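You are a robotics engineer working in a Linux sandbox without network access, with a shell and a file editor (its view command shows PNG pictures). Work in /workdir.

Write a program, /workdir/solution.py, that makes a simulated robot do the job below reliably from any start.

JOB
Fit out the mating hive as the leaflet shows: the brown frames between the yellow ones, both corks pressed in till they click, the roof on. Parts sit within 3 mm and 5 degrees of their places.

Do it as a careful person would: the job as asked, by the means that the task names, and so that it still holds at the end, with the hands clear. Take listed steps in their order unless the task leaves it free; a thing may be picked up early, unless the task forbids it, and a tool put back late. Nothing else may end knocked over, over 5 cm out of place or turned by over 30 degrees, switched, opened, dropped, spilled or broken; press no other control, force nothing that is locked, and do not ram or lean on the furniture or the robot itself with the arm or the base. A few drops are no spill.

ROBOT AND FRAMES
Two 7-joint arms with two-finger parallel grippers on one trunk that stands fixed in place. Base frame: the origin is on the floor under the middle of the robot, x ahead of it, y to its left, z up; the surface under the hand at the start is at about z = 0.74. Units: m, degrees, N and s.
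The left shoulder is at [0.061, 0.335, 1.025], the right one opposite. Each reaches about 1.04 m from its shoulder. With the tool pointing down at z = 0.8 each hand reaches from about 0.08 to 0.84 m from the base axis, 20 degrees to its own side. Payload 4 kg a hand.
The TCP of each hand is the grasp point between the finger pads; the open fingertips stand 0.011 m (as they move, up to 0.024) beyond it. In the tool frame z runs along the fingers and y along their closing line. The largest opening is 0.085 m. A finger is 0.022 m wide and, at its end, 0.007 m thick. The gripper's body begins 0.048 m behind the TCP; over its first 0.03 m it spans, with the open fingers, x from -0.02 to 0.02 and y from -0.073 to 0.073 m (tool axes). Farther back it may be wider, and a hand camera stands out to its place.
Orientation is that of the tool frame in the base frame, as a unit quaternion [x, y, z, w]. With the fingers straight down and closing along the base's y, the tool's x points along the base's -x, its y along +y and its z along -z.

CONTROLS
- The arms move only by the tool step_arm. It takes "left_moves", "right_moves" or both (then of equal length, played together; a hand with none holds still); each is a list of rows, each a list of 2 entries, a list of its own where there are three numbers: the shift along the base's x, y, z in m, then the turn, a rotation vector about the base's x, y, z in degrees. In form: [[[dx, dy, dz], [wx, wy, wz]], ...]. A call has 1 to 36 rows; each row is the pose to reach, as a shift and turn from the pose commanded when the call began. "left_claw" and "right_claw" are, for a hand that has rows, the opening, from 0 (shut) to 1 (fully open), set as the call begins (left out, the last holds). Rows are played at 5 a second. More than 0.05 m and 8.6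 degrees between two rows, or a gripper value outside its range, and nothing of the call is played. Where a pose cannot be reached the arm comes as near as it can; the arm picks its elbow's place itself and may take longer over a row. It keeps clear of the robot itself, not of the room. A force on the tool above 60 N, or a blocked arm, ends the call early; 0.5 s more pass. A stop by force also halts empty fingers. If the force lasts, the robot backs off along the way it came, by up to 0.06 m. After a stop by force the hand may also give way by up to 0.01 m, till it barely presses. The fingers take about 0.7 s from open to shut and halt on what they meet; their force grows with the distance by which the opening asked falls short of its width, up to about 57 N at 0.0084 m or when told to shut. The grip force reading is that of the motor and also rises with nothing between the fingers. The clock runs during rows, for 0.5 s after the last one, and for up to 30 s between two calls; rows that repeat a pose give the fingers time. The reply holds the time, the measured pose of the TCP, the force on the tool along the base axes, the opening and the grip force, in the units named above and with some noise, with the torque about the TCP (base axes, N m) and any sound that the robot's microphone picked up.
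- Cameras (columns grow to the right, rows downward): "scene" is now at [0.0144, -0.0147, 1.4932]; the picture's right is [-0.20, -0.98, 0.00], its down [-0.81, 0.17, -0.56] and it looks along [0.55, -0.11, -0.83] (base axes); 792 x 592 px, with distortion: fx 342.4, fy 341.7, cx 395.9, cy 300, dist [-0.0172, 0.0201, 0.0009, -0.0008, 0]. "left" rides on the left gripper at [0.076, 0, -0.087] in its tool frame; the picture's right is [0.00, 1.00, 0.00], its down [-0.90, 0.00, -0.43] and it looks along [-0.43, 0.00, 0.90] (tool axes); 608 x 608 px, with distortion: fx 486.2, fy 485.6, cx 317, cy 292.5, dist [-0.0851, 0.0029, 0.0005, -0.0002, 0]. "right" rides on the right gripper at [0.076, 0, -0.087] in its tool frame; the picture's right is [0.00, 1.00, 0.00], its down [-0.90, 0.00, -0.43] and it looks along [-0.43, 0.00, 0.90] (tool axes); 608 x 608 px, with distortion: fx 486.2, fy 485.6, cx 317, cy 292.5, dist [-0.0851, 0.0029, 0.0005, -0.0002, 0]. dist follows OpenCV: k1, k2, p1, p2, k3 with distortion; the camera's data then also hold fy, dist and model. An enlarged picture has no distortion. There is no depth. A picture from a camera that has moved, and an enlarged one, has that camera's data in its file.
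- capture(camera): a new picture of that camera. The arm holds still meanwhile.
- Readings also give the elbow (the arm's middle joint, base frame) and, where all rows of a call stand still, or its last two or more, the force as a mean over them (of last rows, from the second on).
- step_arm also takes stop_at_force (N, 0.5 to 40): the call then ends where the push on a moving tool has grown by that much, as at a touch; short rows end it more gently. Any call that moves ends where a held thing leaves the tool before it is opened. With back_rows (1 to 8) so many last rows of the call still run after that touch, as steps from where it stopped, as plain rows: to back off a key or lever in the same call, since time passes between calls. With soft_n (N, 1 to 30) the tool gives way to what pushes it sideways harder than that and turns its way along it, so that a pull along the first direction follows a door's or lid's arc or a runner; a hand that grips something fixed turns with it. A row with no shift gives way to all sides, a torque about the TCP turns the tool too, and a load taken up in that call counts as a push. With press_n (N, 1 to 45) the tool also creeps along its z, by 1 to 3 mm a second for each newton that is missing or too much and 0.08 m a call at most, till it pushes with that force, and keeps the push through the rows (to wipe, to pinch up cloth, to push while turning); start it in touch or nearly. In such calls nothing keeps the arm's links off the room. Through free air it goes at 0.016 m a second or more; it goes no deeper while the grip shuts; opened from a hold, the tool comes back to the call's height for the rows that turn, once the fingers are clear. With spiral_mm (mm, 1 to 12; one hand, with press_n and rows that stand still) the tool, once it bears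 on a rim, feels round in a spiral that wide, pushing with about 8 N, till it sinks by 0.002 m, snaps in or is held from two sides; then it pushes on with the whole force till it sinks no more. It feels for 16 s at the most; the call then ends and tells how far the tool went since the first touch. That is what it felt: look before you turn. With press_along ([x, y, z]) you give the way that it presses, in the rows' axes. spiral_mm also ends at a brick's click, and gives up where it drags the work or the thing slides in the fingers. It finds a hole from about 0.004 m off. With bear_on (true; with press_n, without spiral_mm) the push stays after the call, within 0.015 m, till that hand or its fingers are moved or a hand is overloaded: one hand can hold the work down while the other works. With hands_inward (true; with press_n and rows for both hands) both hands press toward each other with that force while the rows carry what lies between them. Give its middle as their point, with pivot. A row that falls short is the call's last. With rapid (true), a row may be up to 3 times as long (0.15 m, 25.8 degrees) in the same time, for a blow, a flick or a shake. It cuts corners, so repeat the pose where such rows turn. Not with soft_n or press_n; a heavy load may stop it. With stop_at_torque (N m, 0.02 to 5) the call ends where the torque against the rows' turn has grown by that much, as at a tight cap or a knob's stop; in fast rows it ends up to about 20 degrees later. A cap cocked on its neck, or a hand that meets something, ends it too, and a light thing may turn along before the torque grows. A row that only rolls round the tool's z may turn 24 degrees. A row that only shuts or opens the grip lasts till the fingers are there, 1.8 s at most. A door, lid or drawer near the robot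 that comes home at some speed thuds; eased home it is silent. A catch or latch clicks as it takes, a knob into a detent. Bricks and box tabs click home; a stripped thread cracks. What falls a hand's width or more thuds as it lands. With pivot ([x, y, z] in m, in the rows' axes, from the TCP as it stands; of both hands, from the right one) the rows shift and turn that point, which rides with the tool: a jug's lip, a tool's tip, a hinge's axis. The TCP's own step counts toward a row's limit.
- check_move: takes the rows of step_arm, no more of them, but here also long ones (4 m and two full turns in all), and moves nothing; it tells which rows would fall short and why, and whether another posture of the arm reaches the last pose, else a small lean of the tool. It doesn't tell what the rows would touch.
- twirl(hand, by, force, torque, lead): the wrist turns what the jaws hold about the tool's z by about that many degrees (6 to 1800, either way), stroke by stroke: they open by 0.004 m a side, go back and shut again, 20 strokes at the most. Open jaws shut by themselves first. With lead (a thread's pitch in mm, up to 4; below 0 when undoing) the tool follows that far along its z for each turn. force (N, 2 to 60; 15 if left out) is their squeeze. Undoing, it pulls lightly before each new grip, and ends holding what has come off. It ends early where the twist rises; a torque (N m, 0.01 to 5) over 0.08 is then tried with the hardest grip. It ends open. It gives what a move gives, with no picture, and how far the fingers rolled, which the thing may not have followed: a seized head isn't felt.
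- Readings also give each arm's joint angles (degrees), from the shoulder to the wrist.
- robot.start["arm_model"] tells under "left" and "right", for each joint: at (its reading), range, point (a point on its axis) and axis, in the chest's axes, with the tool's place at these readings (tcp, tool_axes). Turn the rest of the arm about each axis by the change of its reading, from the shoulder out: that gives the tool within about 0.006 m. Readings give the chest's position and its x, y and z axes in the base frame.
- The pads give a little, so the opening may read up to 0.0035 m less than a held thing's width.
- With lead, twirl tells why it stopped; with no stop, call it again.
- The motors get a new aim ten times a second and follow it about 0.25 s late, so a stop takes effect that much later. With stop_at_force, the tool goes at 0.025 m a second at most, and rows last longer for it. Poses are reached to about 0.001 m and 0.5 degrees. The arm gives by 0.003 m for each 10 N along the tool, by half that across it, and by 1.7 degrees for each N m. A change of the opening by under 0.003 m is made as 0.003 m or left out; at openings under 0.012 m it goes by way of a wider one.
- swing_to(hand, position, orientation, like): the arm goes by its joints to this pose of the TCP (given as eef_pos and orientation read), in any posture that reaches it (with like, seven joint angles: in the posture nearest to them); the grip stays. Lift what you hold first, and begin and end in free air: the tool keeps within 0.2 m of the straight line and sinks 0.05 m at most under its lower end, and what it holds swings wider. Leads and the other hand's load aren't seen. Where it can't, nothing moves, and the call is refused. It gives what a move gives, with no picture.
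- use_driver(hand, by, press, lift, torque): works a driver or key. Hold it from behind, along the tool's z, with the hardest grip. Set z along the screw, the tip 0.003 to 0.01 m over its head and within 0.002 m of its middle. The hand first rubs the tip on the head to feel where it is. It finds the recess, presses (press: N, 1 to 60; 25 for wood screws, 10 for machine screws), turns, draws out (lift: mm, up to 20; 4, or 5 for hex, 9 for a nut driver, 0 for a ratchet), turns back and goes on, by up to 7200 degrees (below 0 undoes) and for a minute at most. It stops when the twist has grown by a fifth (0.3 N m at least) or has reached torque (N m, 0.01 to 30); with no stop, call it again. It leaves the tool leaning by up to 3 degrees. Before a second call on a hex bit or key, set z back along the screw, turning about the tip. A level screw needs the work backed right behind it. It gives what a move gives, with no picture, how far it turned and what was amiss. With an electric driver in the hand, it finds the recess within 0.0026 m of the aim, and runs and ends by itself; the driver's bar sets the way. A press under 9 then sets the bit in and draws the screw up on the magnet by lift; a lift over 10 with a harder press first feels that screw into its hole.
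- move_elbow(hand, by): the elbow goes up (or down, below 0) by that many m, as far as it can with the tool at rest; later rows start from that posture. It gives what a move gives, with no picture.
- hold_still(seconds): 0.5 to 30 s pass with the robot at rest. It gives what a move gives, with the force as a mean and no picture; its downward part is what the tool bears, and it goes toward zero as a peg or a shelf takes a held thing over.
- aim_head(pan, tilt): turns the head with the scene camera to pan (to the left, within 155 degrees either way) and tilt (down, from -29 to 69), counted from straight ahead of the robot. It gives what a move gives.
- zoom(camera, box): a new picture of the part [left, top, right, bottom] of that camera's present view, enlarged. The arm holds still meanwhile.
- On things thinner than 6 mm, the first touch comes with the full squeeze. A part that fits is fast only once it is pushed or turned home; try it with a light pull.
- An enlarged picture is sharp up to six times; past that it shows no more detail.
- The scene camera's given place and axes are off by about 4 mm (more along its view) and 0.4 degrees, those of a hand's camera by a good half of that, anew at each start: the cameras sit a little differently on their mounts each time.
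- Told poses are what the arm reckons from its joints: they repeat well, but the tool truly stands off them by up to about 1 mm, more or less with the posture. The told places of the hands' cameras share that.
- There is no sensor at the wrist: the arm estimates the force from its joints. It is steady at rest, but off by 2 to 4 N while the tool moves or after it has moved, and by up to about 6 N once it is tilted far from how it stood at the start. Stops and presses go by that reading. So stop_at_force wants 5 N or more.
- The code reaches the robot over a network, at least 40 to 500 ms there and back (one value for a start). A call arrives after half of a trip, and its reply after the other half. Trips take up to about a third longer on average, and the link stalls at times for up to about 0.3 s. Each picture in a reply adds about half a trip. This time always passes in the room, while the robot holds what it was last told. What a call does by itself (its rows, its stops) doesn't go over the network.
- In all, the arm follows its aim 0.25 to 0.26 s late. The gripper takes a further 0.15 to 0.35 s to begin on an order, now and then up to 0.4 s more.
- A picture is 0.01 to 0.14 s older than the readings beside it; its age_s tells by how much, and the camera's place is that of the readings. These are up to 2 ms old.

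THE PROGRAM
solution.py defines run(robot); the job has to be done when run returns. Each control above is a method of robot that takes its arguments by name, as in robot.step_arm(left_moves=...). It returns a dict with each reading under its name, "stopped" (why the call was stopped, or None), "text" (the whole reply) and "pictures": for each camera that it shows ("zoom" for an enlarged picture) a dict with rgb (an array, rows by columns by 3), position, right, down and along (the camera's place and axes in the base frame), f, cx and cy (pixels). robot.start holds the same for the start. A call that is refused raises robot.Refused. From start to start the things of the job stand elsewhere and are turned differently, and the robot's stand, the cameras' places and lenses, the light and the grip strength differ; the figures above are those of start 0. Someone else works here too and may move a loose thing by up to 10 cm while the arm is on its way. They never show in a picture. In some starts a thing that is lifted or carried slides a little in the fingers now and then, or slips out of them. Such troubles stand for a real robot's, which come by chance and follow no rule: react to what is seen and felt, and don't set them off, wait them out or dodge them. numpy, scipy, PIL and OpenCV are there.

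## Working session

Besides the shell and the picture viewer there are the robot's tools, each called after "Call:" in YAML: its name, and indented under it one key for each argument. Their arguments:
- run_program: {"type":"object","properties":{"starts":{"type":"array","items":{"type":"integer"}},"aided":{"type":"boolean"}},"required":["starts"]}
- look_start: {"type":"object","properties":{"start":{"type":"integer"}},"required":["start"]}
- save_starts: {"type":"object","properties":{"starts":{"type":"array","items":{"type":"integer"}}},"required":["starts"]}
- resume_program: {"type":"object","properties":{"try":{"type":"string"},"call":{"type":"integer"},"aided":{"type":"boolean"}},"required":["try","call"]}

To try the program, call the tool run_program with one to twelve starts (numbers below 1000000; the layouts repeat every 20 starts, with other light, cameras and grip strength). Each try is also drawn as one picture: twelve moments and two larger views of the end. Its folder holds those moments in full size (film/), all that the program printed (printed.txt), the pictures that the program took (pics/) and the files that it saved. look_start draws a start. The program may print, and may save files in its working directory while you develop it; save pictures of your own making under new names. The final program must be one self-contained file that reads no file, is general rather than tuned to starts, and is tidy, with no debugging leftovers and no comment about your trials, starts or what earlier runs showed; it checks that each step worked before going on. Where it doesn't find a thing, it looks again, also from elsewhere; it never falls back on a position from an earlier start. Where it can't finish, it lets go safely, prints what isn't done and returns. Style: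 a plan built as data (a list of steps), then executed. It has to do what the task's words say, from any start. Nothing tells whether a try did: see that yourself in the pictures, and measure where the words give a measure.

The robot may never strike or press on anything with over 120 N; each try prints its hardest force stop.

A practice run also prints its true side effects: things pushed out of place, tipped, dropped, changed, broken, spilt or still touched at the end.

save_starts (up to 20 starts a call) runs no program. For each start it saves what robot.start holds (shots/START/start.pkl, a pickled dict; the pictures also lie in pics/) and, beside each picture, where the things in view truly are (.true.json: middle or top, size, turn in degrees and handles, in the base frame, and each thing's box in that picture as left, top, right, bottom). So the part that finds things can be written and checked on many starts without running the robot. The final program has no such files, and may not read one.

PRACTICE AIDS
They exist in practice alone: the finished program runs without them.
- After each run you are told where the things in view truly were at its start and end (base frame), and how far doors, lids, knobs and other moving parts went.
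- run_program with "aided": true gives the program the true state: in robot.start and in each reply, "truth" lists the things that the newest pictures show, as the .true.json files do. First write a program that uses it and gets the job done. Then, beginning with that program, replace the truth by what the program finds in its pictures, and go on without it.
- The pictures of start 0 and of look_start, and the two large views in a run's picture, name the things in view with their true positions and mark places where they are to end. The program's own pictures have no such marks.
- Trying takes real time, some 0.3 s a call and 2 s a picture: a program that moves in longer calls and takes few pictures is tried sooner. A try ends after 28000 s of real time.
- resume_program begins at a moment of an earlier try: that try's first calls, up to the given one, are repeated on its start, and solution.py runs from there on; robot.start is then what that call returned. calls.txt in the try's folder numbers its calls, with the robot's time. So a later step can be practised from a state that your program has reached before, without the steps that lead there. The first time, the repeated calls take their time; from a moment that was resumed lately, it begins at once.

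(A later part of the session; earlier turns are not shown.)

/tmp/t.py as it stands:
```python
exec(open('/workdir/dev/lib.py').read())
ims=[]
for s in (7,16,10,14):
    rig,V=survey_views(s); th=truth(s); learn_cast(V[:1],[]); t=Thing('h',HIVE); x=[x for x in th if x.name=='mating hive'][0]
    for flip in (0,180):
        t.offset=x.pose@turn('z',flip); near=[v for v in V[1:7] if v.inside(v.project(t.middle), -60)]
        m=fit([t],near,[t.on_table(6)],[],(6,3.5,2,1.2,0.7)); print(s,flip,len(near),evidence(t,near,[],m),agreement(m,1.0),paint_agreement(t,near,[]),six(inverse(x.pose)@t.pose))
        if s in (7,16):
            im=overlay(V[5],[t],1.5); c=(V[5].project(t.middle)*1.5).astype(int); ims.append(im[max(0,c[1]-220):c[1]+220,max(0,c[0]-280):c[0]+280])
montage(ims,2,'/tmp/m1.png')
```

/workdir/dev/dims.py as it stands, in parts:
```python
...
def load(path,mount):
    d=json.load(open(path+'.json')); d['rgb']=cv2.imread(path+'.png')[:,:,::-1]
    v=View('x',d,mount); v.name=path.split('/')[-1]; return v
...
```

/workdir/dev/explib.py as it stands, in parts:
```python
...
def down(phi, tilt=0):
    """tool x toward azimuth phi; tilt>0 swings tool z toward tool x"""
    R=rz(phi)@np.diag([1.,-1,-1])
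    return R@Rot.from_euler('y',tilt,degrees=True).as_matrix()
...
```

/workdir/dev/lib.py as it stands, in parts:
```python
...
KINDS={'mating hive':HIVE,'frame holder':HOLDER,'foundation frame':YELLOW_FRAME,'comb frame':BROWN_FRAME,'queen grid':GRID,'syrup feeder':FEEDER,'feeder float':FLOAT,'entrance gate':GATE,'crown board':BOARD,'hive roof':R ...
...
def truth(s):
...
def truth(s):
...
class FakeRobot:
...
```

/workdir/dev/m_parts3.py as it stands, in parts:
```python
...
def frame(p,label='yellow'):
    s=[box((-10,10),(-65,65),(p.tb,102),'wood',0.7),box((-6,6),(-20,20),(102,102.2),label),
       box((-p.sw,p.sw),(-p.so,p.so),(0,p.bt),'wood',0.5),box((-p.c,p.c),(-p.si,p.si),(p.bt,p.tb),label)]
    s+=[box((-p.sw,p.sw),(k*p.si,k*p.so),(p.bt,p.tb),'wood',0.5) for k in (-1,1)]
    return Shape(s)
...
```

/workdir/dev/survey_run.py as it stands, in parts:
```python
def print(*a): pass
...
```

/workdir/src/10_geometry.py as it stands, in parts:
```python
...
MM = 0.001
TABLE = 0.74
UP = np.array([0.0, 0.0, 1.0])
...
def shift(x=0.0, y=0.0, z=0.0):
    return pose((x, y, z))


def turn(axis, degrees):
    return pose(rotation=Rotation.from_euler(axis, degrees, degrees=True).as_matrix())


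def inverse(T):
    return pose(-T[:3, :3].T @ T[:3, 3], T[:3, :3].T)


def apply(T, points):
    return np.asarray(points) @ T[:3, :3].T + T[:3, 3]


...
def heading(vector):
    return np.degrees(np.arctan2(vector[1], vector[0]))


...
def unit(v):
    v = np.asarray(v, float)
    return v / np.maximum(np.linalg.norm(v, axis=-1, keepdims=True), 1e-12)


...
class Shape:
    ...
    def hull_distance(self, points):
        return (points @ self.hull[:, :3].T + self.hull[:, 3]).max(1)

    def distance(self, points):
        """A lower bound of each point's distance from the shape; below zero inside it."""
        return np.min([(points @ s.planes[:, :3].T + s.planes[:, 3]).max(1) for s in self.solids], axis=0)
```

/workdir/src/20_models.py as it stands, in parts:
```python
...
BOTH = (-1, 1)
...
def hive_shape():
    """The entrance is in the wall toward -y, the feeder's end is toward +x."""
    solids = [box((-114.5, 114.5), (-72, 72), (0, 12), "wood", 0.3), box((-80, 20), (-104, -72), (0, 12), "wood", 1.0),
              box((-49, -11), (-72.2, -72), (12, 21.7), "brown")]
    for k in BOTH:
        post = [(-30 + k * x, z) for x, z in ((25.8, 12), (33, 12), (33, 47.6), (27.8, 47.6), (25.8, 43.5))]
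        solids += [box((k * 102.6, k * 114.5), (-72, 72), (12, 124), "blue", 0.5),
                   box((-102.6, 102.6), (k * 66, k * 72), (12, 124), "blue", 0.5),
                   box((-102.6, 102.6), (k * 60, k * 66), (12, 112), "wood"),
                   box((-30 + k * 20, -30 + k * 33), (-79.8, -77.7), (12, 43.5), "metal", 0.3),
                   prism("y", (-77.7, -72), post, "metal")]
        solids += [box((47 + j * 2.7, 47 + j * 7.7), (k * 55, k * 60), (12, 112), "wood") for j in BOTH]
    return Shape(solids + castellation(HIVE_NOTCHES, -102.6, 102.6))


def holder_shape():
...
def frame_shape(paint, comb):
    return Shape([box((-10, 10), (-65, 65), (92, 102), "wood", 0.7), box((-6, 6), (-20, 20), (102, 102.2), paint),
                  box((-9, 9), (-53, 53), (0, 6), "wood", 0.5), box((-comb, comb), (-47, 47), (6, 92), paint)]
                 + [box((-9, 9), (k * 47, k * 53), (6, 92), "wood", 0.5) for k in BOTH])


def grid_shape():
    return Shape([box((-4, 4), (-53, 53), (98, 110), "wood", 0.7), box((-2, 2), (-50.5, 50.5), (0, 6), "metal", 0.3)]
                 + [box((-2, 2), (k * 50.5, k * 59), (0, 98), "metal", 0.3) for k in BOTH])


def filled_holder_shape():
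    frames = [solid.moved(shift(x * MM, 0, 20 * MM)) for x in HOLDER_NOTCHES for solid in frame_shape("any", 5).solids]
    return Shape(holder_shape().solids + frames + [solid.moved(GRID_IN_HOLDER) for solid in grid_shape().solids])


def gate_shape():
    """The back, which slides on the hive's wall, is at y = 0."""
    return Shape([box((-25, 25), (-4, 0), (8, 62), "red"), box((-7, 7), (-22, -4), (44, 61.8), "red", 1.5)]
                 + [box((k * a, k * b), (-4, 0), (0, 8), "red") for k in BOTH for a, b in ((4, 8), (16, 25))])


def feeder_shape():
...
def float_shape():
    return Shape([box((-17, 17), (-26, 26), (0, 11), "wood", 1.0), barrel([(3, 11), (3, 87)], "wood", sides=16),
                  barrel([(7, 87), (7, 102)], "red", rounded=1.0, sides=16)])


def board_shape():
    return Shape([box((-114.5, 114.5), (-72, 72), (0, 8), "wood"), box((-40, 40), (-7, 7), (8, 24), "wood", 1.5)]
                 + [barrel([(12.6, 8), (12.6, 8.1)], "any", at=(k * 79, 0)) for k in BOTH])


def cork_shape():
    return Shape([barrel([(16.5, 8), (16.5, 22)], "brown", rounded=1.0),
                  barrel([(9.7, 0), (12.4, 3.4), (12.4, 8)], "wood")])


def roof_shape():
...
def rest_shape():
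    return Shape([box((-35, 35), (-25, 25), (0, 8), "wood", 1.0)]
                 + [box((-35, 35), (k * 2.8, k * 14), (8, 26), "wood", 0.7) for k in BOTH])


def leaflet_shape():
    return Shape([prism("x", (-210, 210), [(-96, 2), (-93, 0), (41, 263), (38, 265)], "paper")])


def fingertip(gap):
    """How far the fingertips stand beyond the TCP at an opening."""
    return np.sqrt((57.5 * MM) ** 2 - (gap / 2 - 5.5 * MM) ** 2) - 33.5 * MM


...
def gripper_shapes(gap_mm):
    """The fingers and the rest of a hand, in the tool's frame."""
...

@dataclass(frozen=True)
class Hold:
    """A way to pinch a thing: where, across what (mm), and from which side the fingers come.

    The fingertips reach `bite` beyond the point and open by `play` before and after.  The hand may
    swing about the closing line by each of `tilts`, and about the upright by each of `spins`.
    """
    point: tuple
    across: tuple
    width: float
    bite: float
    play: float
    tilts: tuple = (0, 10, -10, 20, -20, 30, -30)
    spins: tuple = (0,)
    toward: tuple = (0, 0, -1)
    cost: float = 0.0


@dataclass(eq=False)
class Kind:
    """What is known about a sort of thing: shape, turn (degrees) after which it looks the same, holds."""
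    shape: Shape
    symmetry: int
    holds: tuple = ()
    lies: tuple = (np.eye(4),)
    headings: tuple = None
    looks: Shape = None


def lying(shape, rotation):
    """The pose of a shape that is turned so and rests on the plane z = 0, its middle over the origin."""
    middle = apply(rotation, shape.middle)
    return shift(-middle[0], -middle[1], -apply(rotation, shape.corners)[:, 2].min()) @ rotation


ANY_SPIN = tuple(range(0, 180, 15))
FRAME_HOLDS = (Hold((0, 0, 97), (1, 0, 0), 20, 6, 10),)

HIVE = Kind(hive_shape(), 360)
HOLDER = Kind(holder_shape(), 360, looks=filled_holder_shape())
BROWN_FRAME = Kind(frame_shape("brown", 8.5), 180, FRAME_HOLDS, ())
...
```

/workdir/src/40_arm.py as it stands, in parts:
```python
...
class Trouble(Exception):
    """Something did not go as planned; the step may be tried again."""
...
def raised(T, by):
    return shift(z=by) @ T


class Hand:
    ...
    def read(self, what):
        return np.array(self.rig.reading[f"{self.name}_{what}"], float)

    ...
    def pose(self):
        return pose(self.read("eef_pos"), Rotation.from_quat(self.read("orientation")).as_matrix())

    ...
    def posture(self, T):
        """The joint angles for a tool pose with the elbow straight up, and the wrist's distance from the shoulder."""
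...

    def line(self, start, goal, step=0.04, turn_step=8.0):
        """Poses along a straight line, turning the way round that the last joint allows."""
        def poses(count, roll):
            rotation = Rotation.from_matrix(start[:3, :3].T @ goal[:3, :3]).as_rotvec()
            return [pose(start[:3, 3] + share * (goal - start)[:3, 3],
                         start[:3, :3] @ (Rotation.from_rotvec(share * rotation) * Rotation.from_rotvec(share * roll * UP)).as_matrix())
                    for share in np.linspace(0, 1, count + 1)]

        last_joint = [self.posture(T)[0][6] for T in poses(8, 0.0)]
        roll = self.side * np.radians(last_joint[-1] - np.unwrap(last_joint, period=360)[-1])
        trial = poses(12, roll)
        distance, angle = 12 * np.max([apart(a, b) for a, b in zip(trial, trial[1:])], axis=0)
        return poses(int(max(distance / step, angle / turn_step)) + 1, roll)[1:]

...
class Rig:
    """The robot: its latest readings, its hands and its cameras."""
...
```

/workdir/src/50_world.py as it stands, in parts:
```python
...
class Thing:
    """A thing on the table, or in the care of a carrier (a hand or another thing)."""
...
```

```bash
cd /workdir; sed -i 's/(12, 21.7), "brown")/(12, 21.7), "any")/' src/20_models.py
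python - <<'E'
s=open('/workdir/src/20_models.py').read()
a=s.index('@dataclass(frozen=True)\nclass Hold:')
s=s[:a]+'''@dataclass(frozen=True)
class Hold:
    """A way to pinch a thing: where, across what (mm), and from which side the fingers come.

    The fingertips reach `bite` beyond the point and stand `play` wider before and after.  The hand may
    swing about the closing line by each of `tilts` (the first is best), and about the upright by `spins`.
    """
    point: tuple
    across: tuple
    width: float
    bite: float
    play: float
    tilts: tuple
    spins: tuple = (0,)
    toward: tuple = (0, 0, -1)
    cost: float = 0.0


@dataclass(eq=False)
class Grasp:
    """One way to take a hold: the pose of the pinch and of the tool in the thing's frame."""
    hold: Hold
    pinch: np.ndarray
    tool: np.ndarray
    cost: float


@dataclass(eq=False)
class Kind:
    """A sort of thing: its shape, the turn after which it looks the same, its holds and how it may lie."""
    shape: Shape
    symmetry: int
    holds: tuple = ()
    lies: tuple = (np.eye(4),)
    headings: tuple = None
    looks: Shape = None

    @cached_property
    def turns(self):
        return [turn("z", angle) for angle in range(0, 360, self.symmetry or 20)]

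    @cached_property
    def grasps(self):
        grasps = []
        for hold in self.holds:
            for spin, flip, tilt in itertools.product(hold.spins, BOTH, hold.tilts):
                y, z = flip * apply(turn("z", spin), hold.across), unit(hold.toward)
                pinch = pose(np.array(hold.point) * MM, np.column_stack([np.cross(y, z), y, z])) @ turn("y", tilt)
                tool = pinch @ shift(z=hold.bite * MM - fingertip(hold.width * MM))
                grasps.append(Grasp(hold, pinch, tool, hold.cost + ((tilt - hold.tilts[0]) / 35) ** 2))
        return grasps


def lying(shape, rotation):
    """The pose of a shape that is turned so and rests on the plane z = 0, its middle over the origin."""
    middle = apply(rotation, shape.middle)
    return shift(-middle[0], -middle[1], -apply(rotation, shape.corners)[:, 2].min()) @ rotation


def tilts(best, most, step=10):
    return (best,) + tuple(t for t in range(-most, most + 1, step) if t != best)


FRAME_HOLDS = (Hold((0, 0, 97), (1, 0, 0), 20, 6, 10, tilts(0, 40)),
               Hold((0, 0, 100), (1, 0, 0), 20, 5, 10, tilts(0, 40), cost=1.0))

HIVE = Kind(hive_shape(), 360)
HOLDER = Kind(holder_shape(), 360, looks=filled_holder_shape())
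BROWN_FRAME = Kind(frame_shape("brown", 8.5), 180, FRAME_HOLDS, ())
YELLOW_FRAME = Kind(frame_shape("yellow", 1.4), 180, FRAME_HOLDS, ())
GRID = Kind(grid_shape(), 180, (Hold((0, 0, 104), (1, 0, 0), 8, 10, 14, tilts(-10, 50)),), ())
GATE = Kind(gate_shape(), 360,
            (Hold((0, -15, 53), (1, 0, 0), 14, 6, 12, tilts(-10, 30)),
             Hold((0, -2, 44), (1, 0, 0), 50, 7, 14, tilts(0, 48, 12), toward=(0, -0.92, -0.39))),
            (lying(gate_shape(), turn("x", 67.2)),))
FEEDER = Kind(feeder_shape(), 180, (Hold((0, 30.1, 92), (0, 1, 0), 4, 8, 10, tilts(0, 16, 8)),))
FLOAT = Kind(float_shape(), 180, (Hold((0, 0, 94.5), (1, 0, 0), 14, 7, 14, tilts(-10, 40), tuple(range(0, 180, 30))),))
BOARD = Kind(board_shape(), 180, (Hold((0, 0, 19), (0, 1, 0), 14, 4, 16, tilts(0, 40)),))
CORK = Kind(cork_shape(), 0, (Hold((0, 0, 16), (1, 0, 0), 33, 3.5, 14, tilts(0, 20)),))
ROOF = Kind(roof_shape(), 180, (Hold((0, 0, 76), (0, 1, 0), 16, 5, 16, tilts(0, 30)),))
REST = Kind(rest_shape(), 180)
LEAFLET = Kind(leaflet_shape(), 360, headings=(-125, -55))
'''
open('/workdir/src/20_models.py','w').write(s)
E
cat > src/55_route.py <<'E'


# ---------------------------------------------------------------------------------------------
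# Choosing hands, grasps and ways
# ---------------------------------------------------------------------------------------------

CARRYING_HEIGHT = TABLE + 0.15
MEETING_POINT = (0.42, 0.0, 1.04)
DROPS = (0.0, 2 * MM, 4 * MM, 6 * MM)


def clearance(bodies, obstacles, fine=True):
    """The least room between two lists of (shape, pose), up to 30 mm; by their hulls unless fine."""
    least = 30 * MM
    for (shape, T), (other, U) in itertools.product(bodies, obstacles):
        if np.linalg.norm(apply(T, shape.middle) - apply(U, other.middle)) > shape.radius + other.radius + least:
            continue
        for a, b, relative in ((shape, other, inverse(U) @ T), (other, shape, inverse(T) @ U)):
            points = apply(relative, a.skeleton)
            rough = b.hull_distance(points)
            if rough.min() < least:
                least = min(least, b.distance(points[rough < least]).min() if fine or b is shape else rough.min())
    return least


def gripper(tool, gap_mm):
    return [(shape, tool) for shape in gripper_shapes(round(gap_mm))]


def lowest(bodies):
    return min(apply(T, shape.corners)[:, 2].min() for shape, T in bodies)


def placed(things):
    return [(thing.shape, thing.pose) for thing in things]


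@dataclass(eq=False)
class Option:
    """One hand and grasp for a part at one place, to which it comes straight down from `rise` above."""
    hand: Hand
    grasp: Grasp
    part: Thing
    where: np.ndarray
    rise: float
    obstacles: list
    taking: bool
    drop: float = 0.0

    @property
    def tool(self):
        return self.where @ self.grasp.tool

    @cached_property
    def strain(self):
        return self.grasp.cost / 2 + max(self.hand.strain(raised(self.tool, h)) for h in (0, self.rise))

    @cached_property
    def crowding(self):
        """A cost for the lack of room round the hand; infinite where it would touch something."""
        hold = self.grasp.hold
        gap = hold.width + (hold.play if self.taking else 1)
        hand = gripper(self.tool, gap)
        if lowest(hand) < TABLE + 2 * MM or clearance(hand[1:], [(self.part.shape, self.where)]) < 3 * MM:
            return np.inf
        room = min(clearance(gripper(raised(self.tool, h), gap), self.obstacles) for h in (0.02, 0.05, 0.1))
        for self.drop in DROPS[:1] if self.taking else DROPS:
            tight = min(room, clearance(gripper(raised(self.tool, self.drop), gap), self.obstacles))
            if tight > 0.2 * MM:
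                return self.drop / (4 * MM) + 1.5 * max(0.0, 1 - tight / (8 * MM)) ** 2
        return np.inf


def options(part, where, hands, obstacles, rise=None):
    """The ways, easiest first, to take a part from a pose or, given a rise, to put it there."""
    taking = rise is None
    rise = max(0.1, CARRYING_HEIGHT - lowest([(part.shape, where)])) if taking else rise
    found = [Option(hand, grasp, part, where @ alike, rise, obstacles, taking)
             for hand in hands for grasp in part.kind.grasps for alike in part.kind.turns]
    return sorted((option for option in found if option.strain < np.inf), key=lambda option: option.strain)


def cheapest(pairs, extra=lambda take, put: 0.0):
    """The pair of options that costs least, or None.  Room is worked out only where it may matter."""
    best, least = None, np.inf
    for take, put in sorted(pairs, key=lambda pair: pair[0].strain + pair[1].strain):
        cost = take.strain + put.strain
        if cost >= least:
            break
        for more in (lambda: take.crowding, lambda: put.crowding, lambda: extra(take, put)):
            cost += more() if cost < least else 0.0
        if cost < least:
            best, least = (take, put), cost
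    return best


def by_one_hand(takes, puts):
    return cheapest([(take, put) for take in takes for put in puts if take.hand is put.hand and take.grasp is put.grasp])


def meeting(take, put):
    """The pose at which one hand offers a part to the other: both lean toward it, each from its own side."""
    a, b = take.grasp.tool[:3, 2], put.grasp.tool[:3, 2]
    rotation = Rotation.align_vectors([-UP, (0, -take.hand.side, 0)], unit([a + b, a - b]))[0].as_matrix()
    return pose(MEETING_POINT - rotation @ put.grasp.pinch[:3, 3], rotation)


def from_hand_to_hand(takes, puts):
    def awkwardness(take, put):
        T = meeting(take, put)
        giving, taking = T @ take.grasp.tool, T @ put.grasp.tool
        strain = take.hand.strain(giving) + max(put.hand.strain(taking @ shift(z=-back)) for back in (0, 0.08))
        if strain == np.inf:
            return strain
        room = clearance(*(gripper(o.grasp.tool, o.grasp.hold.width + o.grasp.hold.play * (o is put)) for o in (take, put)))
        return strain + max(0.0, 1 - room / (8 * MM)) if room > 1 * MM else np.inf

    return cheapest([(take, put) for take in takes for put in puts
                     if take.hand is not put.hand and take.grasp.tool[:3, 2] @ put.grasp.tool[:3, 2] < 0.6], awkwardness)


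def by_way_of_table(part, takes, puts, hands, things):
    """Options for moving a part to a free spot from which another grasp or hand can fit it."""
    obstacles = placed(things)
    rim = ConvexHull([thing.middle[:2] for thing in things + [part]]).equations
    spots = [(x, y) for x in np.arange(0.26, 0.7, 0.02) for y in np.arange(-0.4, 0.4, 0.02)
             if (rim[:, :2] @ (x, y) + rim[:, 2]).max() < 0]
    yaws = [heading(T[:, 0]) for T in (puts[0].where, takes[0].where)]
    for (x, y), yaw in itertools.product(sorted(spots, key=lambda spot: np.hypot(spot[0] - 0.35, spot[1])), yaws):
        spot = shift(x, y, TABLE) @ turn("z", yaw)
        if clearance([(part.shape, spot)], obstacles, fine=False) > 20 * MM:
            if by_one_hand(options(part, spot, hands, obstacles), puts):
                pair = by_one_hand(takes, options(part, spot, hands, obstacles, CARRYING_HEIGHT - TABLE))
                if pair:
                    return pair
    return None


def way(hand, goal, load, obstacles):
    """Stops that lead to a goal: straight up, across at a height that clears everything, and straight down."""
    def bodies(T):
        return gripper(T, hand.gap / MM) + [(shape, T @ offset) for shape, offset in load]

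    def lifted(T, height):
        T = raised(T, max(0.0, height - T[2, 3]))
        inward = shift(*unit(np.r_[(hand.shoulder - T[:3, 3])[:2], 0]) * 0.02)
        for _ in range(6):
            T = inward @ T if hand.strain(T) == np.inf else T
        return T

    start = hand.pose
    for margin, height in itertools.product((20 * MM, 6 * MM), np.arange(min(start[2, 3], goal[2, 3]), 1.22, 0.03)):
        first, last = lifted(start, height), lifted(goal, height)
        crossing = [first] + hand.line(first, last, 0.03, 12)
        if all(hand.reaches(T) for T in crossing[1:]) and all(clearance(bodies(T), obstacles, False) > margin for T in crossing):
            return [first, last, goal]
    raise Trouble(f"no clear way for the {hand.name} hand")
E
python - <<'E'
s=open('/workdir/src/40_arm.py').read()
s=s.replace('''    def line(self, start''','''    def reaches(self, T):
        joints, span = self.posture(T)
        return 0.25 < span < 0.728 and 5 < joints[5] < 118

    def line(self, start''')
open('/workdir/src/40_arm.py','w').write(s)
E
cat > dev/t_plan.py <<'E'
exec(open('/workdir/dev/lib.py').read())
def seat(x,y,z): return shift(x*MM,y*MM,z*MM)
for s in map(int,sys.argv[1:]):
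    rb=FakeRobot(); rb.start=pickle.load(open(f'/workdir/shots/{s}/start.pkl','rb')); rig=Rig(rb)
    th=[]
    for t in truth(s):
        o=Thing(t.name,KINDS[t.name]); o.offset=t.pose; th.append(o)
    N=lambda n:[t for t in th if t.name==n]
    H=N('mating hive')[0]; B=N('crown board')[0]; F=N('syrup feeder')[0]
    steps=[(N('entrance gate')[0],H,seat(-30,-72.85,12),125),(N('queen grid')[0],H,seat(47,0,12),130),(F,H,seat(78.6,0,12),130),(N('feeder float')[0],F,seat(0,0,3),125),
      (N('comb frame')[0],H,seat(-48,0,20),125),(N('comb frame')[1],H,seat(-12,0,20),125),(N('foundation frame')[0],H,seat(-84,0,20),125),(N('foundation frame')[1],H,seat(24,0,20),125),
      (B,H,seat(0,0,124),30),(N('feed hole cork')[0],B,seat(-79,0,0),35),(N('feed hole cork')[1],B,seat(79,0,0),35),(N('hive roof')[0],H,seat(0,0,114),55)]
    out=[]; t0=time.time()
    def d(o): return '%s%d:%.1f+%.1f'%(o.hand.name[0],np.degrees(np.arccos(-o.tool[2,2].clip(-1,1)))+.5,o.strain,o.crowding)+('d%d'%(o.drop*1000) if o.drop else '')
    for p,b,S,rise in steps:
        oth=[t for t in th if t is not p]; ob=placed(oth)
        takes=options(p,p.pose,rig.hands,ob); puts=options(p,b.pose@S,rig.hands,ob,rise*MM)
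        r=by_one_hand(takes,puts); how=''
        if not r: r=from_hand_to_hand(takes,puts); how='H'
        if not r and p.kind.lies and takes and puts: r=by_way_of_table(p,takes,puts,rig.hands,oth); how='T'
        out.append(p.name.split()[-1]+' '+(how+' '+d(r[0])+' '+d(r[1]) if r else 'NONE %d %d'%(len(takes),len(puts))))
        p.offset=b.pose@S
    print(s,'%.0fs'%(time.time()-t0),' | '.join(out),flush=True)
E
export OMP_NUM_THREADS=1 OPENBLAS_NUM_THREADS=1
time (python dev/t_plan.py 0 1 2 3 4 5 6 7 8 9 > /tmp/a.txt 2>&1 & python dev/t_plan.py 10 11 12 13 14 15 16 17 18 19 > /tmp/b.txt 2>&1; wait); cat /tmp/a.txt /tmp/b.txt
```

```text
0 4s gate NONE 0 27 | grid  l30:0.4+0.0 l30:0.3+0.0 | feeder  r8:0.1+0.0 r8:0.0+0.0 | float  r10:0.0+0.0 r10:0.0+0.0 | frame  l10:0.0+0.0 l10:0.1+0.0 | frame  l10:0.0+0.0 l10:0.4+0.1 | frame  l0:0.5+0.0 l0:0.7+2.8d6 | frame  l10:0.0+0.0 l10:1.0+2.9d6 | board  r0:0.0+0.0 r0:0.0+0.0 | cork  l0:0.0+0.0 l0:0.0+0.3 | cork  r10:0.0+0.0 r10:0.0+0.6 | roof  r0:0.0+0.0 r0:0.0+0.0
1 5s gate H r12:0.1+0.0 l10:0.0+0.4 | grid  l10:0.1+0.0 l10:0.0+0.0 | feeder  l0:0.0+0.0 l0:0.0+0.0 | float  l10:0.0+0.0 l10:0.1+0.0 | frame  l0:0.0+0.0 l0:0.0+0.0 | frame  l0:0.0+0.0 l0:0.0+0.1 | frame  l0:0.5+0.0 l0:0.5+2.8d6 | frame  l0:0.0+0.0 l0:0.0+2.8d6 | board  r0:0.0+0.0 r0:0.0+0.0 | cork  r0:0.1+0.0 r0:0.0+0.3 | cork  l0:0.0+0.0 l0:0.0+0.3 | roof  r0:0.0+0.0 r0:0.0+0.0
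2 3s gate H l12:0.1+0.0 r10:0.0+0.4 | grid  l10:0.2+0.0 l10:0.4+0.0 | feeder  l16:0.1+0.0 l16:0.2+0.0 | float  l20:0.0+0.0 l20:0.4+0.1 | frame  l10:0.1+0.0 l10:0.0+0.0 | frame  l10:0.0+0.0 l10:0.1+0.1 | frame  l0:0.9+0.0 l0:0.9+2.8d6 | frame  l10:0.0+0.0 l10:0.1+2.9d6 | board  r10:0.1+0.0 r10:0.1+0.0 | cork  l0:0.0+0.0 l0:0.1+0.3 | cork  r0:0.0+0.0 r0:0.0+0.3 | roof  r20:0.2+0.0 r20:0.2+0.0
3 4s gate H r0:0.1+0.0 l10:0.0+0.4 | grid  l0:0.0+0.0 l0:0.2+0.0 | feeder  l8:0.0+0.0 l8:0.1+0.0 | float  l10:0.0+0.0 l10:0.1+0.0 | frame  l0:0.0+0.0 l0:0.0+0.0 | frame  l0:0.0+0.0 l0:0.0+0.1 | frame  l0:0.5+0.0 l0:0.5+2.8d6 | frame  l0:0.0+0.0 l0:0.0+2.8d6 | board  r10:0.0+0.0 r10:0.0+0.0 | cork  l0:0.0+0.0 l0:0.0+0.3 | cork  l0:0.0+0.0 l0:0.1+0.3 | roof  r0:0.1+0.0 r0:0.0+0.0
4 3s gate H r0:0.0+0.0 l10:0.1+0.4 | grid  l0:0.0+0.0 l0:0.1+0.0 | feeder  l0:0.0+0.0 l0:0.0+0.0 | float  l10:0.0+0.0 l10:0.0+0.0 | frame  l0:0.1+0.0 l0:0.0+0.0 | frame  l0:0.0+0.0 l0:0.0+0.1 | frame  l0:0.5+0.0 l0:0.5+2.8d6 | frame  l0:0.0+0.0 l0:0.0+2.8d6 | board  r0:0.0+0.0 r0:0.0+0.0 | cork  l0:0.0+0.0 l0:0.0+0.3 | cork  l0:0.0+0.0 l0:0.0+0.3 | roof  r0:0.0+0.0 r0:0.0+0.0
5 4s gate H l12:0.1+0.0 r10:0.0+0.4 | grid  l0:0.0+0.0 l0:0.3+0.0 | feeder  l8:0.0+0.0 l8:0.0+0.0 | float  l10:0.3+0.0 l10:0.2+0.0 | frame  l0:0.0+0.0 l0:0.0+0.0 | frame  l0:0.0+0.0 l0:0.0+0.1 | frame  l0:0.5+0.0 l0:0.5+2.8d6 | frame  l0:0.0+0.0 l0:0.1+2.8d6 | board  r10:0.0+0.0 r10:0.0+0.0 | cork  l0:0.3+0.0 l0:0.0+0.3 | cork  r0:0.0+0.0 r0:0.0+0.3 | roof  r10:0.0+0.0 r10:0.1+0.0
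6 4s gate H r0:0.0+0.0 l10:0.0+0.4 | grid  l10:0.1+0.0 l10:0.3+0.0 | feeder  l16:0.1+0.0 l16:0.2+0.0 | float  r10:0.0+0.0 r10:0.0+0.0 | frame  l10:0.0+0.0 l10:0.0+0.0 | frame  l10:0.0+0.0 l10:0.0+0.1 | frame  l0:0.5+0.0 l0:0.5+2.8d6 | frame  l10:0.0+0.0 l10:0.1+2.9d6 | board  r10:0.1+0.0 r10:0.0+0.0 | cork  l0:0.0+0.0 l0:0.0+0.3 | cork  l10:0.0+0.0 l10:0.1+0.6 | roof  r0:0.0+0.0 r0:0.0+0.0
7 5s gate H r12:0.2+0.0 l10:0.0+0.4 | grid  l30:0.2+0.0 l30:0.2+0.0 | feeder  r16:0.1+0.0 r16:0.1+0.0 | float  r10:0.0+0.0 r10:0.0+0.0 | frame  l10:0.0+0.0 l10:0.1+0.0 | frame  l10:0.0+0.0 l10:0.3+0.1 | frame  l0:0.6+0.0 l0:0.6+2.8d6 | frame  l10:0.0+0.0 l10:0.7+2.9d6 | board  r0:0.1+0.0 r0:0.0+0.0 | cork  l0:0.0+0.0 l0:0.0+0.3 | cork  r0:0.4+0.0 r0:0.0+0.3 | roof  r0:0.0+0.0 r0:0.0+0.0
8 4s gate H r12:0.6+0.0 l10:0.0+0.4 | grid  r20:0.2+0.0 r20:0.2+0.0 | feeder  l16:0.1+0.0 l16:0.4+0.0 | float  l30:0.2+0.0 l30:0.2+0.3 | frame  l10:0.0+0.0 l10:0.1+0.0 | frame  l10:0.0+0.0 l10:0.3+0.1 | frame  l0:0.5+0.0 l0:0.5+2.8d6 | frame  r10:0.5+0.0 r10:0.0+2.9d6 | board  r0:0.0+0.0 r0:0.0+0.0 | cork  l0:0.0+0.0 l0:0.0+0.3 | cork  r10:0.1+0.0 r10:0.0+0.6 | roof  r0:0.0+0.0 r0:0.0+0.0
9 7s gate H r12:0.1+0.0 l10:0.0+0.4 | grid  l20:0.1+0.0 l20:0.0+0.0 | feeder  r0:0.1+0.0 r0:0.0+0.0 | float  r10:0.2+0.0 r10:0.0+0.0 | frame  l0:0.0+0.0 l0:0.0+0.0 | frame  l10:0.0+0.0 l10:0.0+0.1 | frame  l0:0.5+0.0 l0:0.5+2.8d6 | frame  l10:0.0+0.0 l10:0.1+2.9d6 | board  r0:0.0+0.0 r0:0.0+0.0 | cork  l0:0.0+0.0 l0:0.0+0.3 | cork  r0:0.1+0.0 r0:0.0+0.3 | roof  r10:0.1+0.0 r10:0.0+0.0
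10 5s gate H r12:0.8+0.0 l10:0.0+0.4 | grid  l30:0.2+0.0 l30:0.2+0.0 | feeder  l16:0.1+0.0 l16:0.3+0.0 | float  r10:0.0+0.0 r10:0.0+0.0 | frame  l10:0.0+0.0 l10:0.0+0.0 | frame  l10:0.0+0.0 l10:0.1+0.1 | frame  l0:1.2+0.0 l0:0.7+2.8d6 | frame  l10:0.2+0.0 l10:0.4+2.9d6 | board  r30:0.5+0.0 r30:0.4+0.0 | cork  l0:0.0+0.0 l0:0.0+0.3 | cork  r0:0.2+0.0 r0:0.0+0.3 | roof  r0:0.0+0.0 r0:0.0+0.0
11 4s gate H r0:0.0+0.0 l10:0.5+0.4 | grid  l10:0.0+0.0 l10:0.0+0.0 | feeder  l0:0.0+0.0 l0:0.0+0.0 | float  l20:0.0+0.0 l20:0.0+0.1 | frame  l0:0.0+0.0 l0:0.0+0.0 | frame  l0:0.0+0.0 l0:0.0+0.1 | frame  l0:0.5+0.0 l0:0.5+2.8d6 | frame  l0:0.0+0.0 l0:0.0+2.8d6 | board  r0:0.0+0.0 r0:0.0+0.0 | cork  r0:0.0+0.0 r0:0.2+0.3 | cork  l0:0.1+0.0 l0:0.0+0.3 | roof  l10:0.0+0.0 l10:0.0+0.0
12 5s gate H l12:0.1+0.0 r10:0.2+0.4 | grid  l30:0.2+0.0 l30:0.2+0.0 | feeder  r8:0.3+0.0 r8:0.0+0.0 | float  r10:0.0+0.0 r10:0.0+0.0 | frame  l10:0.0+0.0 l10:0.1+0.0 | frame  l20:0.2+0.0 l20:0.2+0.1 | frame  l0:1.2+0.0 l0:0.9+2.8d6 | frame  l20:0.7+0.0 l20:0.8+2.4d4 | board  r10:0.1+0.0 r10:0.0+0.0 | cork  l0:0.0+0.0 l0:0.1+0.3 | cork  r0:0.2+0.0 r0:0.0+0.3 | roof  r10:0.0+0.0 r10:0.1+0.0
13 5s gate H l0:0.0+0.0 r0:0.2+0.9 | grid  l10:0.0+0.0 l10:0.0+0.0 | feeder  l0:0.0+0.0 l0:0.0+0.0 | float  l20:0.3+0.0 l20:0.0+0.2 | frame  l10:0.0+0.0 l10:0.3+0.0 | frame  l10:0.0+0.0 l10:0.1+0.1 | frame NONE 44 56 | frame  l0:0.0+0.0 l0:0.1+2.8d6 | board  r0:0.0+0.0 r0:0.0+0.0 | cork  r0:0.2+0.0 r0:0.0+0.3 | cork  l0:0.0+0.0 l0:0.0+0.3 | roof  r0:0.0+0.0 r0:0.0+0.0
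14 10s gate NONE 14 24 | grid  l30:0.6+0.0 l30:0.2+0.0 | feeder T l0:0.0+0.0 l0:0.0+0.0 | float  r20:0.8+0.0 r20:0.0+0.2 | frame  l20:0.3+0.0 l20:0.2+0.0 | frame  l20:0.2+0.0 l20:0.3+0.1 | frame NONE 40 72 | frame  l20:0.7+0.0 l20:1.0+2.4d4 | board  r10:0.4+0.0 r10:0.0+0.0 | cork  r0:0.0+0.0 r0:0.4+0.3 | cork  r0:0.0+0.0 r0:0.0+0.3 | roof  r10:0.0+0.0 r10:0.1+0.0
15 5s gate H l12:0.2+0.0 r10:0.0+0.4 | grid  l20:0.1+0.0 l20:0.0+0.0 | feeder  l8:0.0+0.0 l8:0.1+0.0 | float  l10:0.0+0.0 l10:0.1+0.0 | frame  l0:0.0+0.0 l0:0.0+0.0 | frame  l0:0.0+0.0 l0:0.0+0.1 | frame  l0:0.5+0.0 l0:0.5+2.8d6 | frame  l0:0.0+0.0 l0:0.2+2.8d6 | board  r0:0.0+0.0 r0:0.0+0.0 | cork  l0:0.0+0.0 l0:0.0+0.3 | cork  r0:0.1+0.0 r0:0.0+0.3 | roof  r10:0.2+0.0 r10:0.0+0.0
16 14s gate NONE 44 28 | grid  l30:0.2+0.0 l30:0.2+0.0 | feeder  r8:0.0+0.0 r8:0.0+0.0 | float  l30:0.2+0.0 l30:0.4+0.3 | frame  l10:0.0+0.0 l10:0.2+0.0 | frame  l20:0.2+0.0 l20:0.2+0.1 | frame NONE 52 88 | frame  l20:0.7+0.0 l20:0.9+2.4d4 | board  r10:0.0+0.0 r10:0.0+0.0 | cork  r0:0.0+0.0 r0:0.0+0.3 | cork  r0:0.1+0.0 r0:0.0+0.3 | roof  r0:0.0+0.0 r0:0.0+0.0
17 6s gate H r12:0.2+0.0 l10:0.0+0.4 | grid  r20:0.1+0.0 r20:0.0+0.0 | feeder  l16:0.1+0.0 l16:0.1+0.0 | float  r10:0.0+0.0 r10:0.0+0.0 | frame  l0:0.0+0.0 l0:0.0+0.0 | frame  l0:0.0+0.0 l0:0.1+0.1 | frame  l0:0.5+0.0 l0:0.5+2.8d6 | frame  l10:0.0+0.0 l10:0.0+2.9d6 | board  r0:0.0+0.0 r0:0.0+0.0 | cork  l0:0.0+0.0 l0:0.0+0.3 | cork  l10:0.0+0.0 l10:0.0+0.6 | roof  r10:0.0+0.0 r10:0.0+0.0
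18 3s gate H l12:0.1+0.0 r20:0.0+0.5 | grid  l10:0.3+0.0 l10:0.2+0.0 | feeder  l8:0.0+0.0 l8:0.1+0.0 | float  l10:0.0+0.0 l10:0.2+0.0 | frame  l10:0.1+0.0 l10:0.0+0.0 | frame  l10:0.1+0.0 l10:0.0+0.1 | frame  l0:1.4+0.0 l0:0.6+2.8d6 | frame  l10:0.1+0.0 l10:0.0+2.9d6 | board  r20:0.2+0.0 r20:0.2+0.0 | cork  l0:0.0+0.0 l0:0.0+0.3 | cork  l0:0.0+0.0 l0:0.2+0.3 | roof  l20:0.2+0.0 l20:0.2+0.0
19 7s gate NONE 6 22 | grid  l20:0.2+0.0 l20:0.2+0.0 | feeder  l8:0.0+0.0 l8:0.1+0.0 | float  l30:0.5+0.0 l30:0.2+0.3 | frame  l10:0.0+0.0 l10:0.0+0.0 | frame  l10:0.0+0.0 l10:0.0+0.1 | frame  l0:0.8+0.0 l0:0.6+2.8d6 | frame  l10:0.1+0.0 l10:0.0+2.9d6 | board  r20:0.6+0.0 r20:0.4+0.0 | cork  l0:0.0+0.0 l0:0.0+0.3 | cork  l0:0.0+0.0 l0:0.4+0.3 | roof  l30:0.4+0.0 l30:0.4+0.0
real	1m3.059s
user	1m45.715s
sys	0m0.201s
```

```bash
cd /workdir; python - <<'E'
s=open('/workdir/src/20_models.py').read()
s=s.replace('''    swing about the closing line by each of `tilts` (the first is best), and about the upright by `spins`.
''','''    swing about the closing line by each of `tilts` (the first is best), and about the upright by `spins`.
    It may also come askew by `swivels`, and the thing then turns on the table as the fingers shut.
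''').replace('''    spins: tuple = (0,)
''','''    spins: tuple = (0,)
    swivels: tuple = (0,)
''')
a=s.index('GATE = Kind'); b=s.index('FEEDER = Kind')
s=s[:a]+'''GATE = Kind(gate_shape(), 360,
            (Hold((0, -15, 53), (1, 0, 0), 14, 6, 12, tilts(-10, 30)),)
            + tuple(Hold((0, -2, z), (1, 0, 0), 50, bite, play, tilts(0, 40, 8), swivels=(0, 12, -12, 24, -24),
                         toward=(0, -0.92, -0.39), cost=cost)
                    for z, bite, play, cost in ((44, 7, 14, 0.0), (30, 6, 10, 0.5), (53, 5, 10, 0.6))),
            (lying(gate_shape(), turn("x", 67.2)),))
'''+s[b:]
s=s.replace("Hold((0, 0, 100), (1, 0, 0), 20, 5, 10, tilts(0, 40), cost=1.0)","Hold((0, 0, 99), (1, 0, 0), 20, 4, 10, tilts(0, 40), cost=0.5)")
open('/workdir/src/20_models.py','w').write(s)
s=open('/workdir/src/55_route.py').read()
a=s.index('@dataclass(eq=False)\nclass Option'); b=s.index('def cheapest')
s=s[:a]+'''@dataclass(eq=False)
class Option:
    """One hand and grasp for a part at one place, to which the hand comes straight down from `rise` above.

    The hand treats the part as if it stood at `place @ alike`: turned so that it looks the same, or swivelled.
    """
    hand: Hand
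    grasp: Grasp
    part: Thing
    place: np.ndarray
    alike: np.ndarray
    swivel: float
    rise: float
    obstacles: list
    taking: bool
    drop: float = 0.0

    @property
    def tool(self):
        return self.place @ self.alike @ self.grasp.tool

    @property
    def opening(self):
        """The gap (mm) with which the fingers come or go."""
        hold = self.grasp.hold
        return hold.width + (hold.play + 0.55 * abs(self.swivel) if self.taking else LETTING_GO)

    @cached_property
    def strain(self):
        return self.grasp.cost / 2 + abs(self.swivel) / 15 + max(self.hand.strain(raised(self.tool, h)) for h in (0, self.rise))

    @cached_property
    def crowding(self):
        """A cost for the lack of room round the hand; infinite where it would strike something."""
        def room(height):
            return clearance(gripper(raised(self.tool, height), self.opening), self.obstacles)

        def cost(tight, enough):
            return 1.5 * max(0.0, 1 - tight / enough) ** 2

        hand = gripper(self.tool, self.opening)
        if lowest(hand) < TABLE + 2 * MM or clearance(hand[1:], [(self.part.shape, self.place)]) < 3 * MM:
            return np.inf
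        above = min(room(height) for height in (0.02, 0.05, 0.1))
        tight = min(above, room(0.0))
        if self.taking or tight > 1 * MM:
            return cost(tight, 10 * MM) if tight > 1 * MM else np.inf
        self.drop = next((drop for drop in DROPS if room(drop) > 0), DROPS[-1])
        tight = min(above, room(self.drop))
        return self.drop / (8 * MM) + cost(tight, 3 * MM) if tight > -1.5 * MM else np.inf


def options(part, place, hands, obstacles, rise=None):
    """The ways, easiest first, to take a part from a pose or, given a rise, to put it there."""
    taking = rise is None
    rise = max(0.1, CARRYING_HEIGHT - lowest([(part.shape, place)])) if taking else rise
    found = []
    for hand, grasp, alike in itertools.product(hands, part.kind.grasps, part.kind.turns):
        point = grasp.pinch[:3, 3]
        for swivel in grasp.hold.swivels if taking else (0,):
            askew = pose(point, Rotation.from_rotvec(np.radians(swivel) * unit(grasp.hold.toward)).as_matrix()) @ pose(-point)
            found.append(Option(hand, grasp, part, place, alike @ askew, swivel, rise, obstacles, taking))
    return sorted((option for option in found if option.strain < np.inf), key=lambda option: option.strain)


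'''+s[b:]
s=s.replace("DROPS = (0.0, 2 * MM, 4 * MM, 6 * MM)","DROPS = (2 * MM, 4 * MM, 6 * MM)\nLETTING_GO = 4")
s=s.replace("(puts[0].where, takes[0].where)","(puts[0].place, takes[0].place)")
s=s.replace('''        for more in (lambda: take.crowding, lambda: put.crowding, lambda: extra(take, put)):''','''        for more in (lambda: put.crowding, lambda: take.crowding, lambda: extra(take, put)):''')
open('/workdir/src/55_route.py','w').write(s)
s=open('/workdir/dev/t_plan.py').read()
s=s.replace("seat(-84,0,20)","seat(-83.5,0,20)").replace("seat(24,0,20)","seat(23.6,0,20)").replace("+('d%d'","+('s%d'%o.swivel if o.swivel else '')+('z%d'%o.grasp.hold.point[2] if o.taking else '')+('d%d'").replace("    for p,b,S,rise in steps:","    for k,(p,b,S,rise) in enumerate(steps):\n        if k not in (0,6,7): p.offset=b.pose@S; continue")
open('/tmp/t.py','w').write(s)
E
export OMP_NUM_THREADS=1 OPENBLAS_NUM_THREADS=1
time (python /tmp/t.py 0 1 2 3 4 5 6 7 8 9 > /tmp/a.txt 2>&1 & python /tmp/t.py 10 11 12 13 14 15 16 17 18 19 > /tmp/b.txt 2>&1; wait); cat /tmp/a.txt /tmp/b.txt
```

```text
0 1s gate H l40:2.3+0.0s-12z30 r10:0.2+0.5 | frame  l0:0.2+0.0z99 l0:0.5+2.7d6 | frame  r20:0.6+0.0z99 r20:0.5+2.6d6
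1 2s gate H r16:0.1+0.0z44 l10:0.0+0.5 | frame  l0:0.2+0.0z99 l0:0.2+2.7d6 | frame  l0:0.2+0.0z99 l0:0.2+2.0d6
2 1s gate H l8:0.3+0.0z30 r10:0.0+0.5 | frame  l10:0.3+0.0z99 l10:0.3+2.9d6 | frame  l10:0.3+0.0z99 l10:0.4+2.3d6
3 2s gate H l8:0.3+0.0z30 r10:0.1+0.5 | frame  l0:0.2+0.0z99 l0:0.2+2.7d6 | frame  l0:0.2+0.0z99 l0:0.3+2.0d6
4 1s gate H r8:0.3+0.0z30 l10:0.1+0.5 | frame  l0:0.2+0.0z99 l0:0.2+2.7d6 | frame  l0:0.2+0.0z99 l0:0.3+2.0d6
5 1s gate H l16:0.4+0.0z30 r10:0.0+0.5 | frame  l0:0.2+0.0z99 l0:0.2+2.7d6 | frame  l0:0.2+0.0z99 l0:0.4+2.0d6
6 1s gate H r0:0.2+0.0z30 l20:0.0+0.6 | frame  l0:0.2+0.0z99 l0:0.2+2.7d6 | frame  l10:0.3+0.0z99 l10:0.4+2.3d6
7 2s gate H r16:0.4+0.0z30 l10:0.0+0.5 | frame  l0:0.3+0.0z99 l0:0.4+2.7d6 | frame  l10:0.3+0.0z99 l10:0.9+2.3d6
8 2s gate H r8:0.9+0.0z30 l20:0.0+0.6 | frame  l0:0.2+0.0z99 l0:0.3+2.7d6 | frame  r10:0.7+0.0z99 r10:0.3+2.3d6
9 2s gate H r8:0.0+0.0z44 l10:0.0+0.5 | frame  l0:0.2+0.0z99 l0:0.3+2.7d6 | frame  l10:0.3+0.0z99 l10:0.4+2.3d6
10 1s gate H r16:0.4+0.0z44 l10:0.0+0.5 | frame  l10:0.3+0.0z99 l10:0.3+2.9d6 | frame  l20:0.4+0.0z99 l20:0.4+2.6d6
11 2s gate H r8:0.3+0.0z30 l10:0.5+0.5 | frame  l0:0.2+0.0z99 l0:0.2+2.7d6 | frame  l0:0.2+0.0z99 l0:0.2+2.0d6
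12 1s gate H l16:0.4+0.0z30 r10:0.2+0.5 | frame  l10:0.4+0.0z99 l10:0.3+2.9d6 | frame  l20:0.4+0.0z99 l20:0.6+2.6d6
13 2s gate H l8:0.3+0.0z30 r0:0.2+1.0 | frame  l10:0.3+0.0z99 l10:1.0+2.9d6 | frame  l0:0.2+0.0z99 l0:0.4+2.0d6
14 24s gate NONE 109 24 | frame  l10:0.3+0.0z99 l10:0.5+2.9d6 | frame  l20:0.4+0.0z99 l20:0.8+2.6d6
15 2s gate H l16:0.4+0.0z30 r10:0.0+0.5 | frame  l0:0.2+0.0z99 l0:0.2+2.7d6 | frame  l0:0.2+0.0z99 l0:0.4+2.0d6
16 58s gate NONE 564 36 | frame  l10:0.4+0.0z99 l10:0.3+2.9d6 | frame  l20:0.4+0.0z99 l20:0.7+2.6d6
17 3s gate H r24:0.5+0.2z30 l10:0.0+0.5 | frame  l0:0.2+0.0z99 l0:0.2+2.7d6 | frame  l0:0.2+0.0z99 l0:0.5+2.0d6
18 1s gate H l8:0.3+0.0z30 r20:0.0+0.6 | frame  l10:0.4+0.0z99 l10:0.3+2.9d6 | frame  l10:0.4+0.0z99 l10:0.3+2.3d6
19 4s gate NONE 74 26 | frame  l10:0.3+0.0z99 l10:0.3+2.9d6 | frame  l10:0.3+0.0z99 l10:0.3+2.3d6
real	1m39.088s
user	1m54.387s
sys	0m0.206s
```

```bash
cd /workdir; cat > /tmp/t.py <<'E'
exec(open('/workdir/dev/lib.py').read())
for s in (14,16,19):
    rb=FakeRobot(); rb.start=pickle.load(open(f'/workdir/shots/{s}/start.pkl','rb')); rig=Rig(rb)
    th=[]
    for t in truth(s):
        o=Thing(t.name,KINDS[t.name]); o.offset=t.pose; th.append(o)
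    N=lambda n:[t for t in th if t.name==n]
    p=N('entrance gate')[0]; H=N('mating hive')[0]
    oth=[t for t in th if t is not p]; ob=placed(oth)
    takes=options(p,p.pose,rig.hands,ob); puts=options(p,H.pose@shift(-.03,-.07285,.012),rig.hands,ob,0.125)
    print(s,'puts',[(o.hand.name[0],round(o.strain,1),round(o.crowding,1)) for o in puts if o.crowding<9])
    rows=[]
    for o in takes[:200]:
        if o.grasp.hold.width<20: continue
        g=gripper(o.tool,o.opening)
        c=min((clearance([b],[x]),k,t.name) for k,b in enumerate(g) for x,t in zip(ob,oth))
        rows.append((round(c[0]*1000,1),c[1:],o.hand.name,o.grasp.hold.point[2],o.swivel,int(heading(o.tool[:,0])),int(np.degrees(np.arcsin(o.tool[2,0]))),round(o.strain,1),round((lowest(g)-TABLE)*1000),round(o.crowding,1)))
    for r in sorted(rows,reverse=True)[:6]: print('  ',r)
    if s==19:
        for o in takes:
            if o.crowding<9:
                for q in puts:
                    if q.crowding<9 and q.hand is not o.hand:
                        T=meeting(o,q); print(o.hand.name,o.hand.posture(T@o.grasp.tool),q.hand.posture(T@q.grasp.tool),clearance(*(gripper(x.grasp.tool, x.grasp.hold.width + x.grasp.hold.play * (x is q)) for x in (o, q))))
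                break
E
python /tmp/t.py
```

```text
14 puts [('r', 0.0, np.float64(1.0)), ('l', 0.1, np.float64(0.6)), ('l', 0.1, np.float64(1.0)), ('l', 0.1, np.float64(0.5)), ('r', 0.2, np.float64(0.5)), ('r', 0.2, np.float64(0.6)), ('l', 0.2, np.float64(0.5)), ('r', 0.2, np.float64(0.5)), ('l', 0.3, np.float64(0.7)), ('r', 0.4, np.float64(1.0)), ('l', 0.4, np.float64(0.6)), ('l', 0.4, np.float64(1.0)), ('r', 0.5, np.float64(0.7)), ('r', 0.5, np.float64(0.6)), ('l', 0.8, np.float64(0.7)), ('r', 0.9, np.float64(0.7))]
   (np.float64(-3.5), (1, 'frame holder'), 'left', 30, 12, -52, 15, 1.8, 8, inf)
   (np.float64(-4.2), (0, 'frame holder'), 'left', 30, 24, -64, 15, 2.9, 10, inf)
   (np.float64(-4.3), (1, 'frame holder'), 'left', 30, 24, 115, -15, 2.9, 10, inf)
   (np.float64(-7.6), (1, 'frame holder'), 'left', 30, 12, -52, 23, 1.4, 6, inf)
   (np.float64(-9.2), (1, 'frame holder'), 'left', 30, 0, -40, 15, 0.8, 6, inf)
   (np.float64(-10.2), (1, 'frame holder'), 'left', 44, 12, -52, 15, 1.3, 13, inf)
16 puts [('l', 0.0, np.float64(0.5)), ('l', 0.0, np.float64(0.6)), ('r', 0.0, np.float64(1.0)), ('l', 0.0, np.float64(1.0)), ('l', 0.1, np.float64(1.0)), ('l', 0.2, np.float64(0.5)), ('l', 0.2, np.float64(0.7)), ('r', 0.2, np.float64(0.5)), ('r', 0.2, np.float64(0.5)), ('l', 0.4, np.float64(0.6)), ('r', 0.5, np.float64(1.0)), ('r', 0.5, np.float64(0.6)), ('l', 0.7, np.float64(0.7)), ('r', 0.7, np.float64(0.7)), ('r', 0.9, np.float64(0.6)), ('r', 1.2, np.float64(0.7))]
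   (np.float64(-3.6), (0, 'frame holder'), 'right', 30, 12, 72, 8, 1.1, 9, inf)
   (np.float64(-3.6), (0, 'frame holder'), 'left', 30, 12, 72, 8, 1.1, 9, inf)
   (np.float64(-5.4), (0, 'frame holder'), 'left', 30, 0, 85, -39, 0.9, 3, inf)
   (np.float64(-5.4), (0, 'frame holder'), 'left', 30, 0, -95, 39, 1.0, 3, inf)
   (np.float64(-5.5), (1, 'mating hive'), 'left', 44, 12, 72, 24, 1.0, 12, inf)
   (np.float64(-6.5), (0, 'frame holder'), 'left', 44, 0, 85, -39, 0.7, 8, inf)
19 puts [('l', 0.0, np.float64(1.0)), ('r', 0.0, np.float64(0.6)), ('r', 0.1, np.float64(0.5)), ('r', 0.2, np.float64(0.7)), ('l', 0.2, np.float64(0.5)), ('r', 0.2, np.float64(0.5)), ('r', 0.4, np.float64(0.6)), ('l', 0.4, np.float64(0.5)), ('l', 0.4, np.float64(0.6)), ('r', 0.6, np.float64(1.0)), ('r', 0.7, np.float64(0.7)), ('l', 0.7, np.float64(1.0)), ('r', 0.7, np.float64(1.0)), ('l', 0.8, np.float64(0.6)), ('l', 0.9, np.float64(0.7)), ('l', 1.4, np.float64(0.7))]
   (np.float64(-6.9), (0, 'mating hive'), 'right', 44, -24, 84, 40, 3.1, 11, inf)
   (np.float64(-6.9), (0, 'mating hive'), 'right', 44, -24, -95, -40, 3.1, 11, inf)
   (np.float64(-7.8), (0, 'mating hive'), 'right', 53, -12, 72, 40, 2.0, 14, inf)
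   (np.float64(-7.8), (0, 'mating hive'), 'right', 53, -12, -107, -40, 2.0, 14, inf)
   (np.float64(-9.4), (0, 'mating hive'), 'right', 53, -12, 72, 32, 2.3, 15, inf)
   (np.float64(-9.4), (0, 'mating hive'), 'right', 53, -12, -107, -32, 2.3, 15, inf)
```

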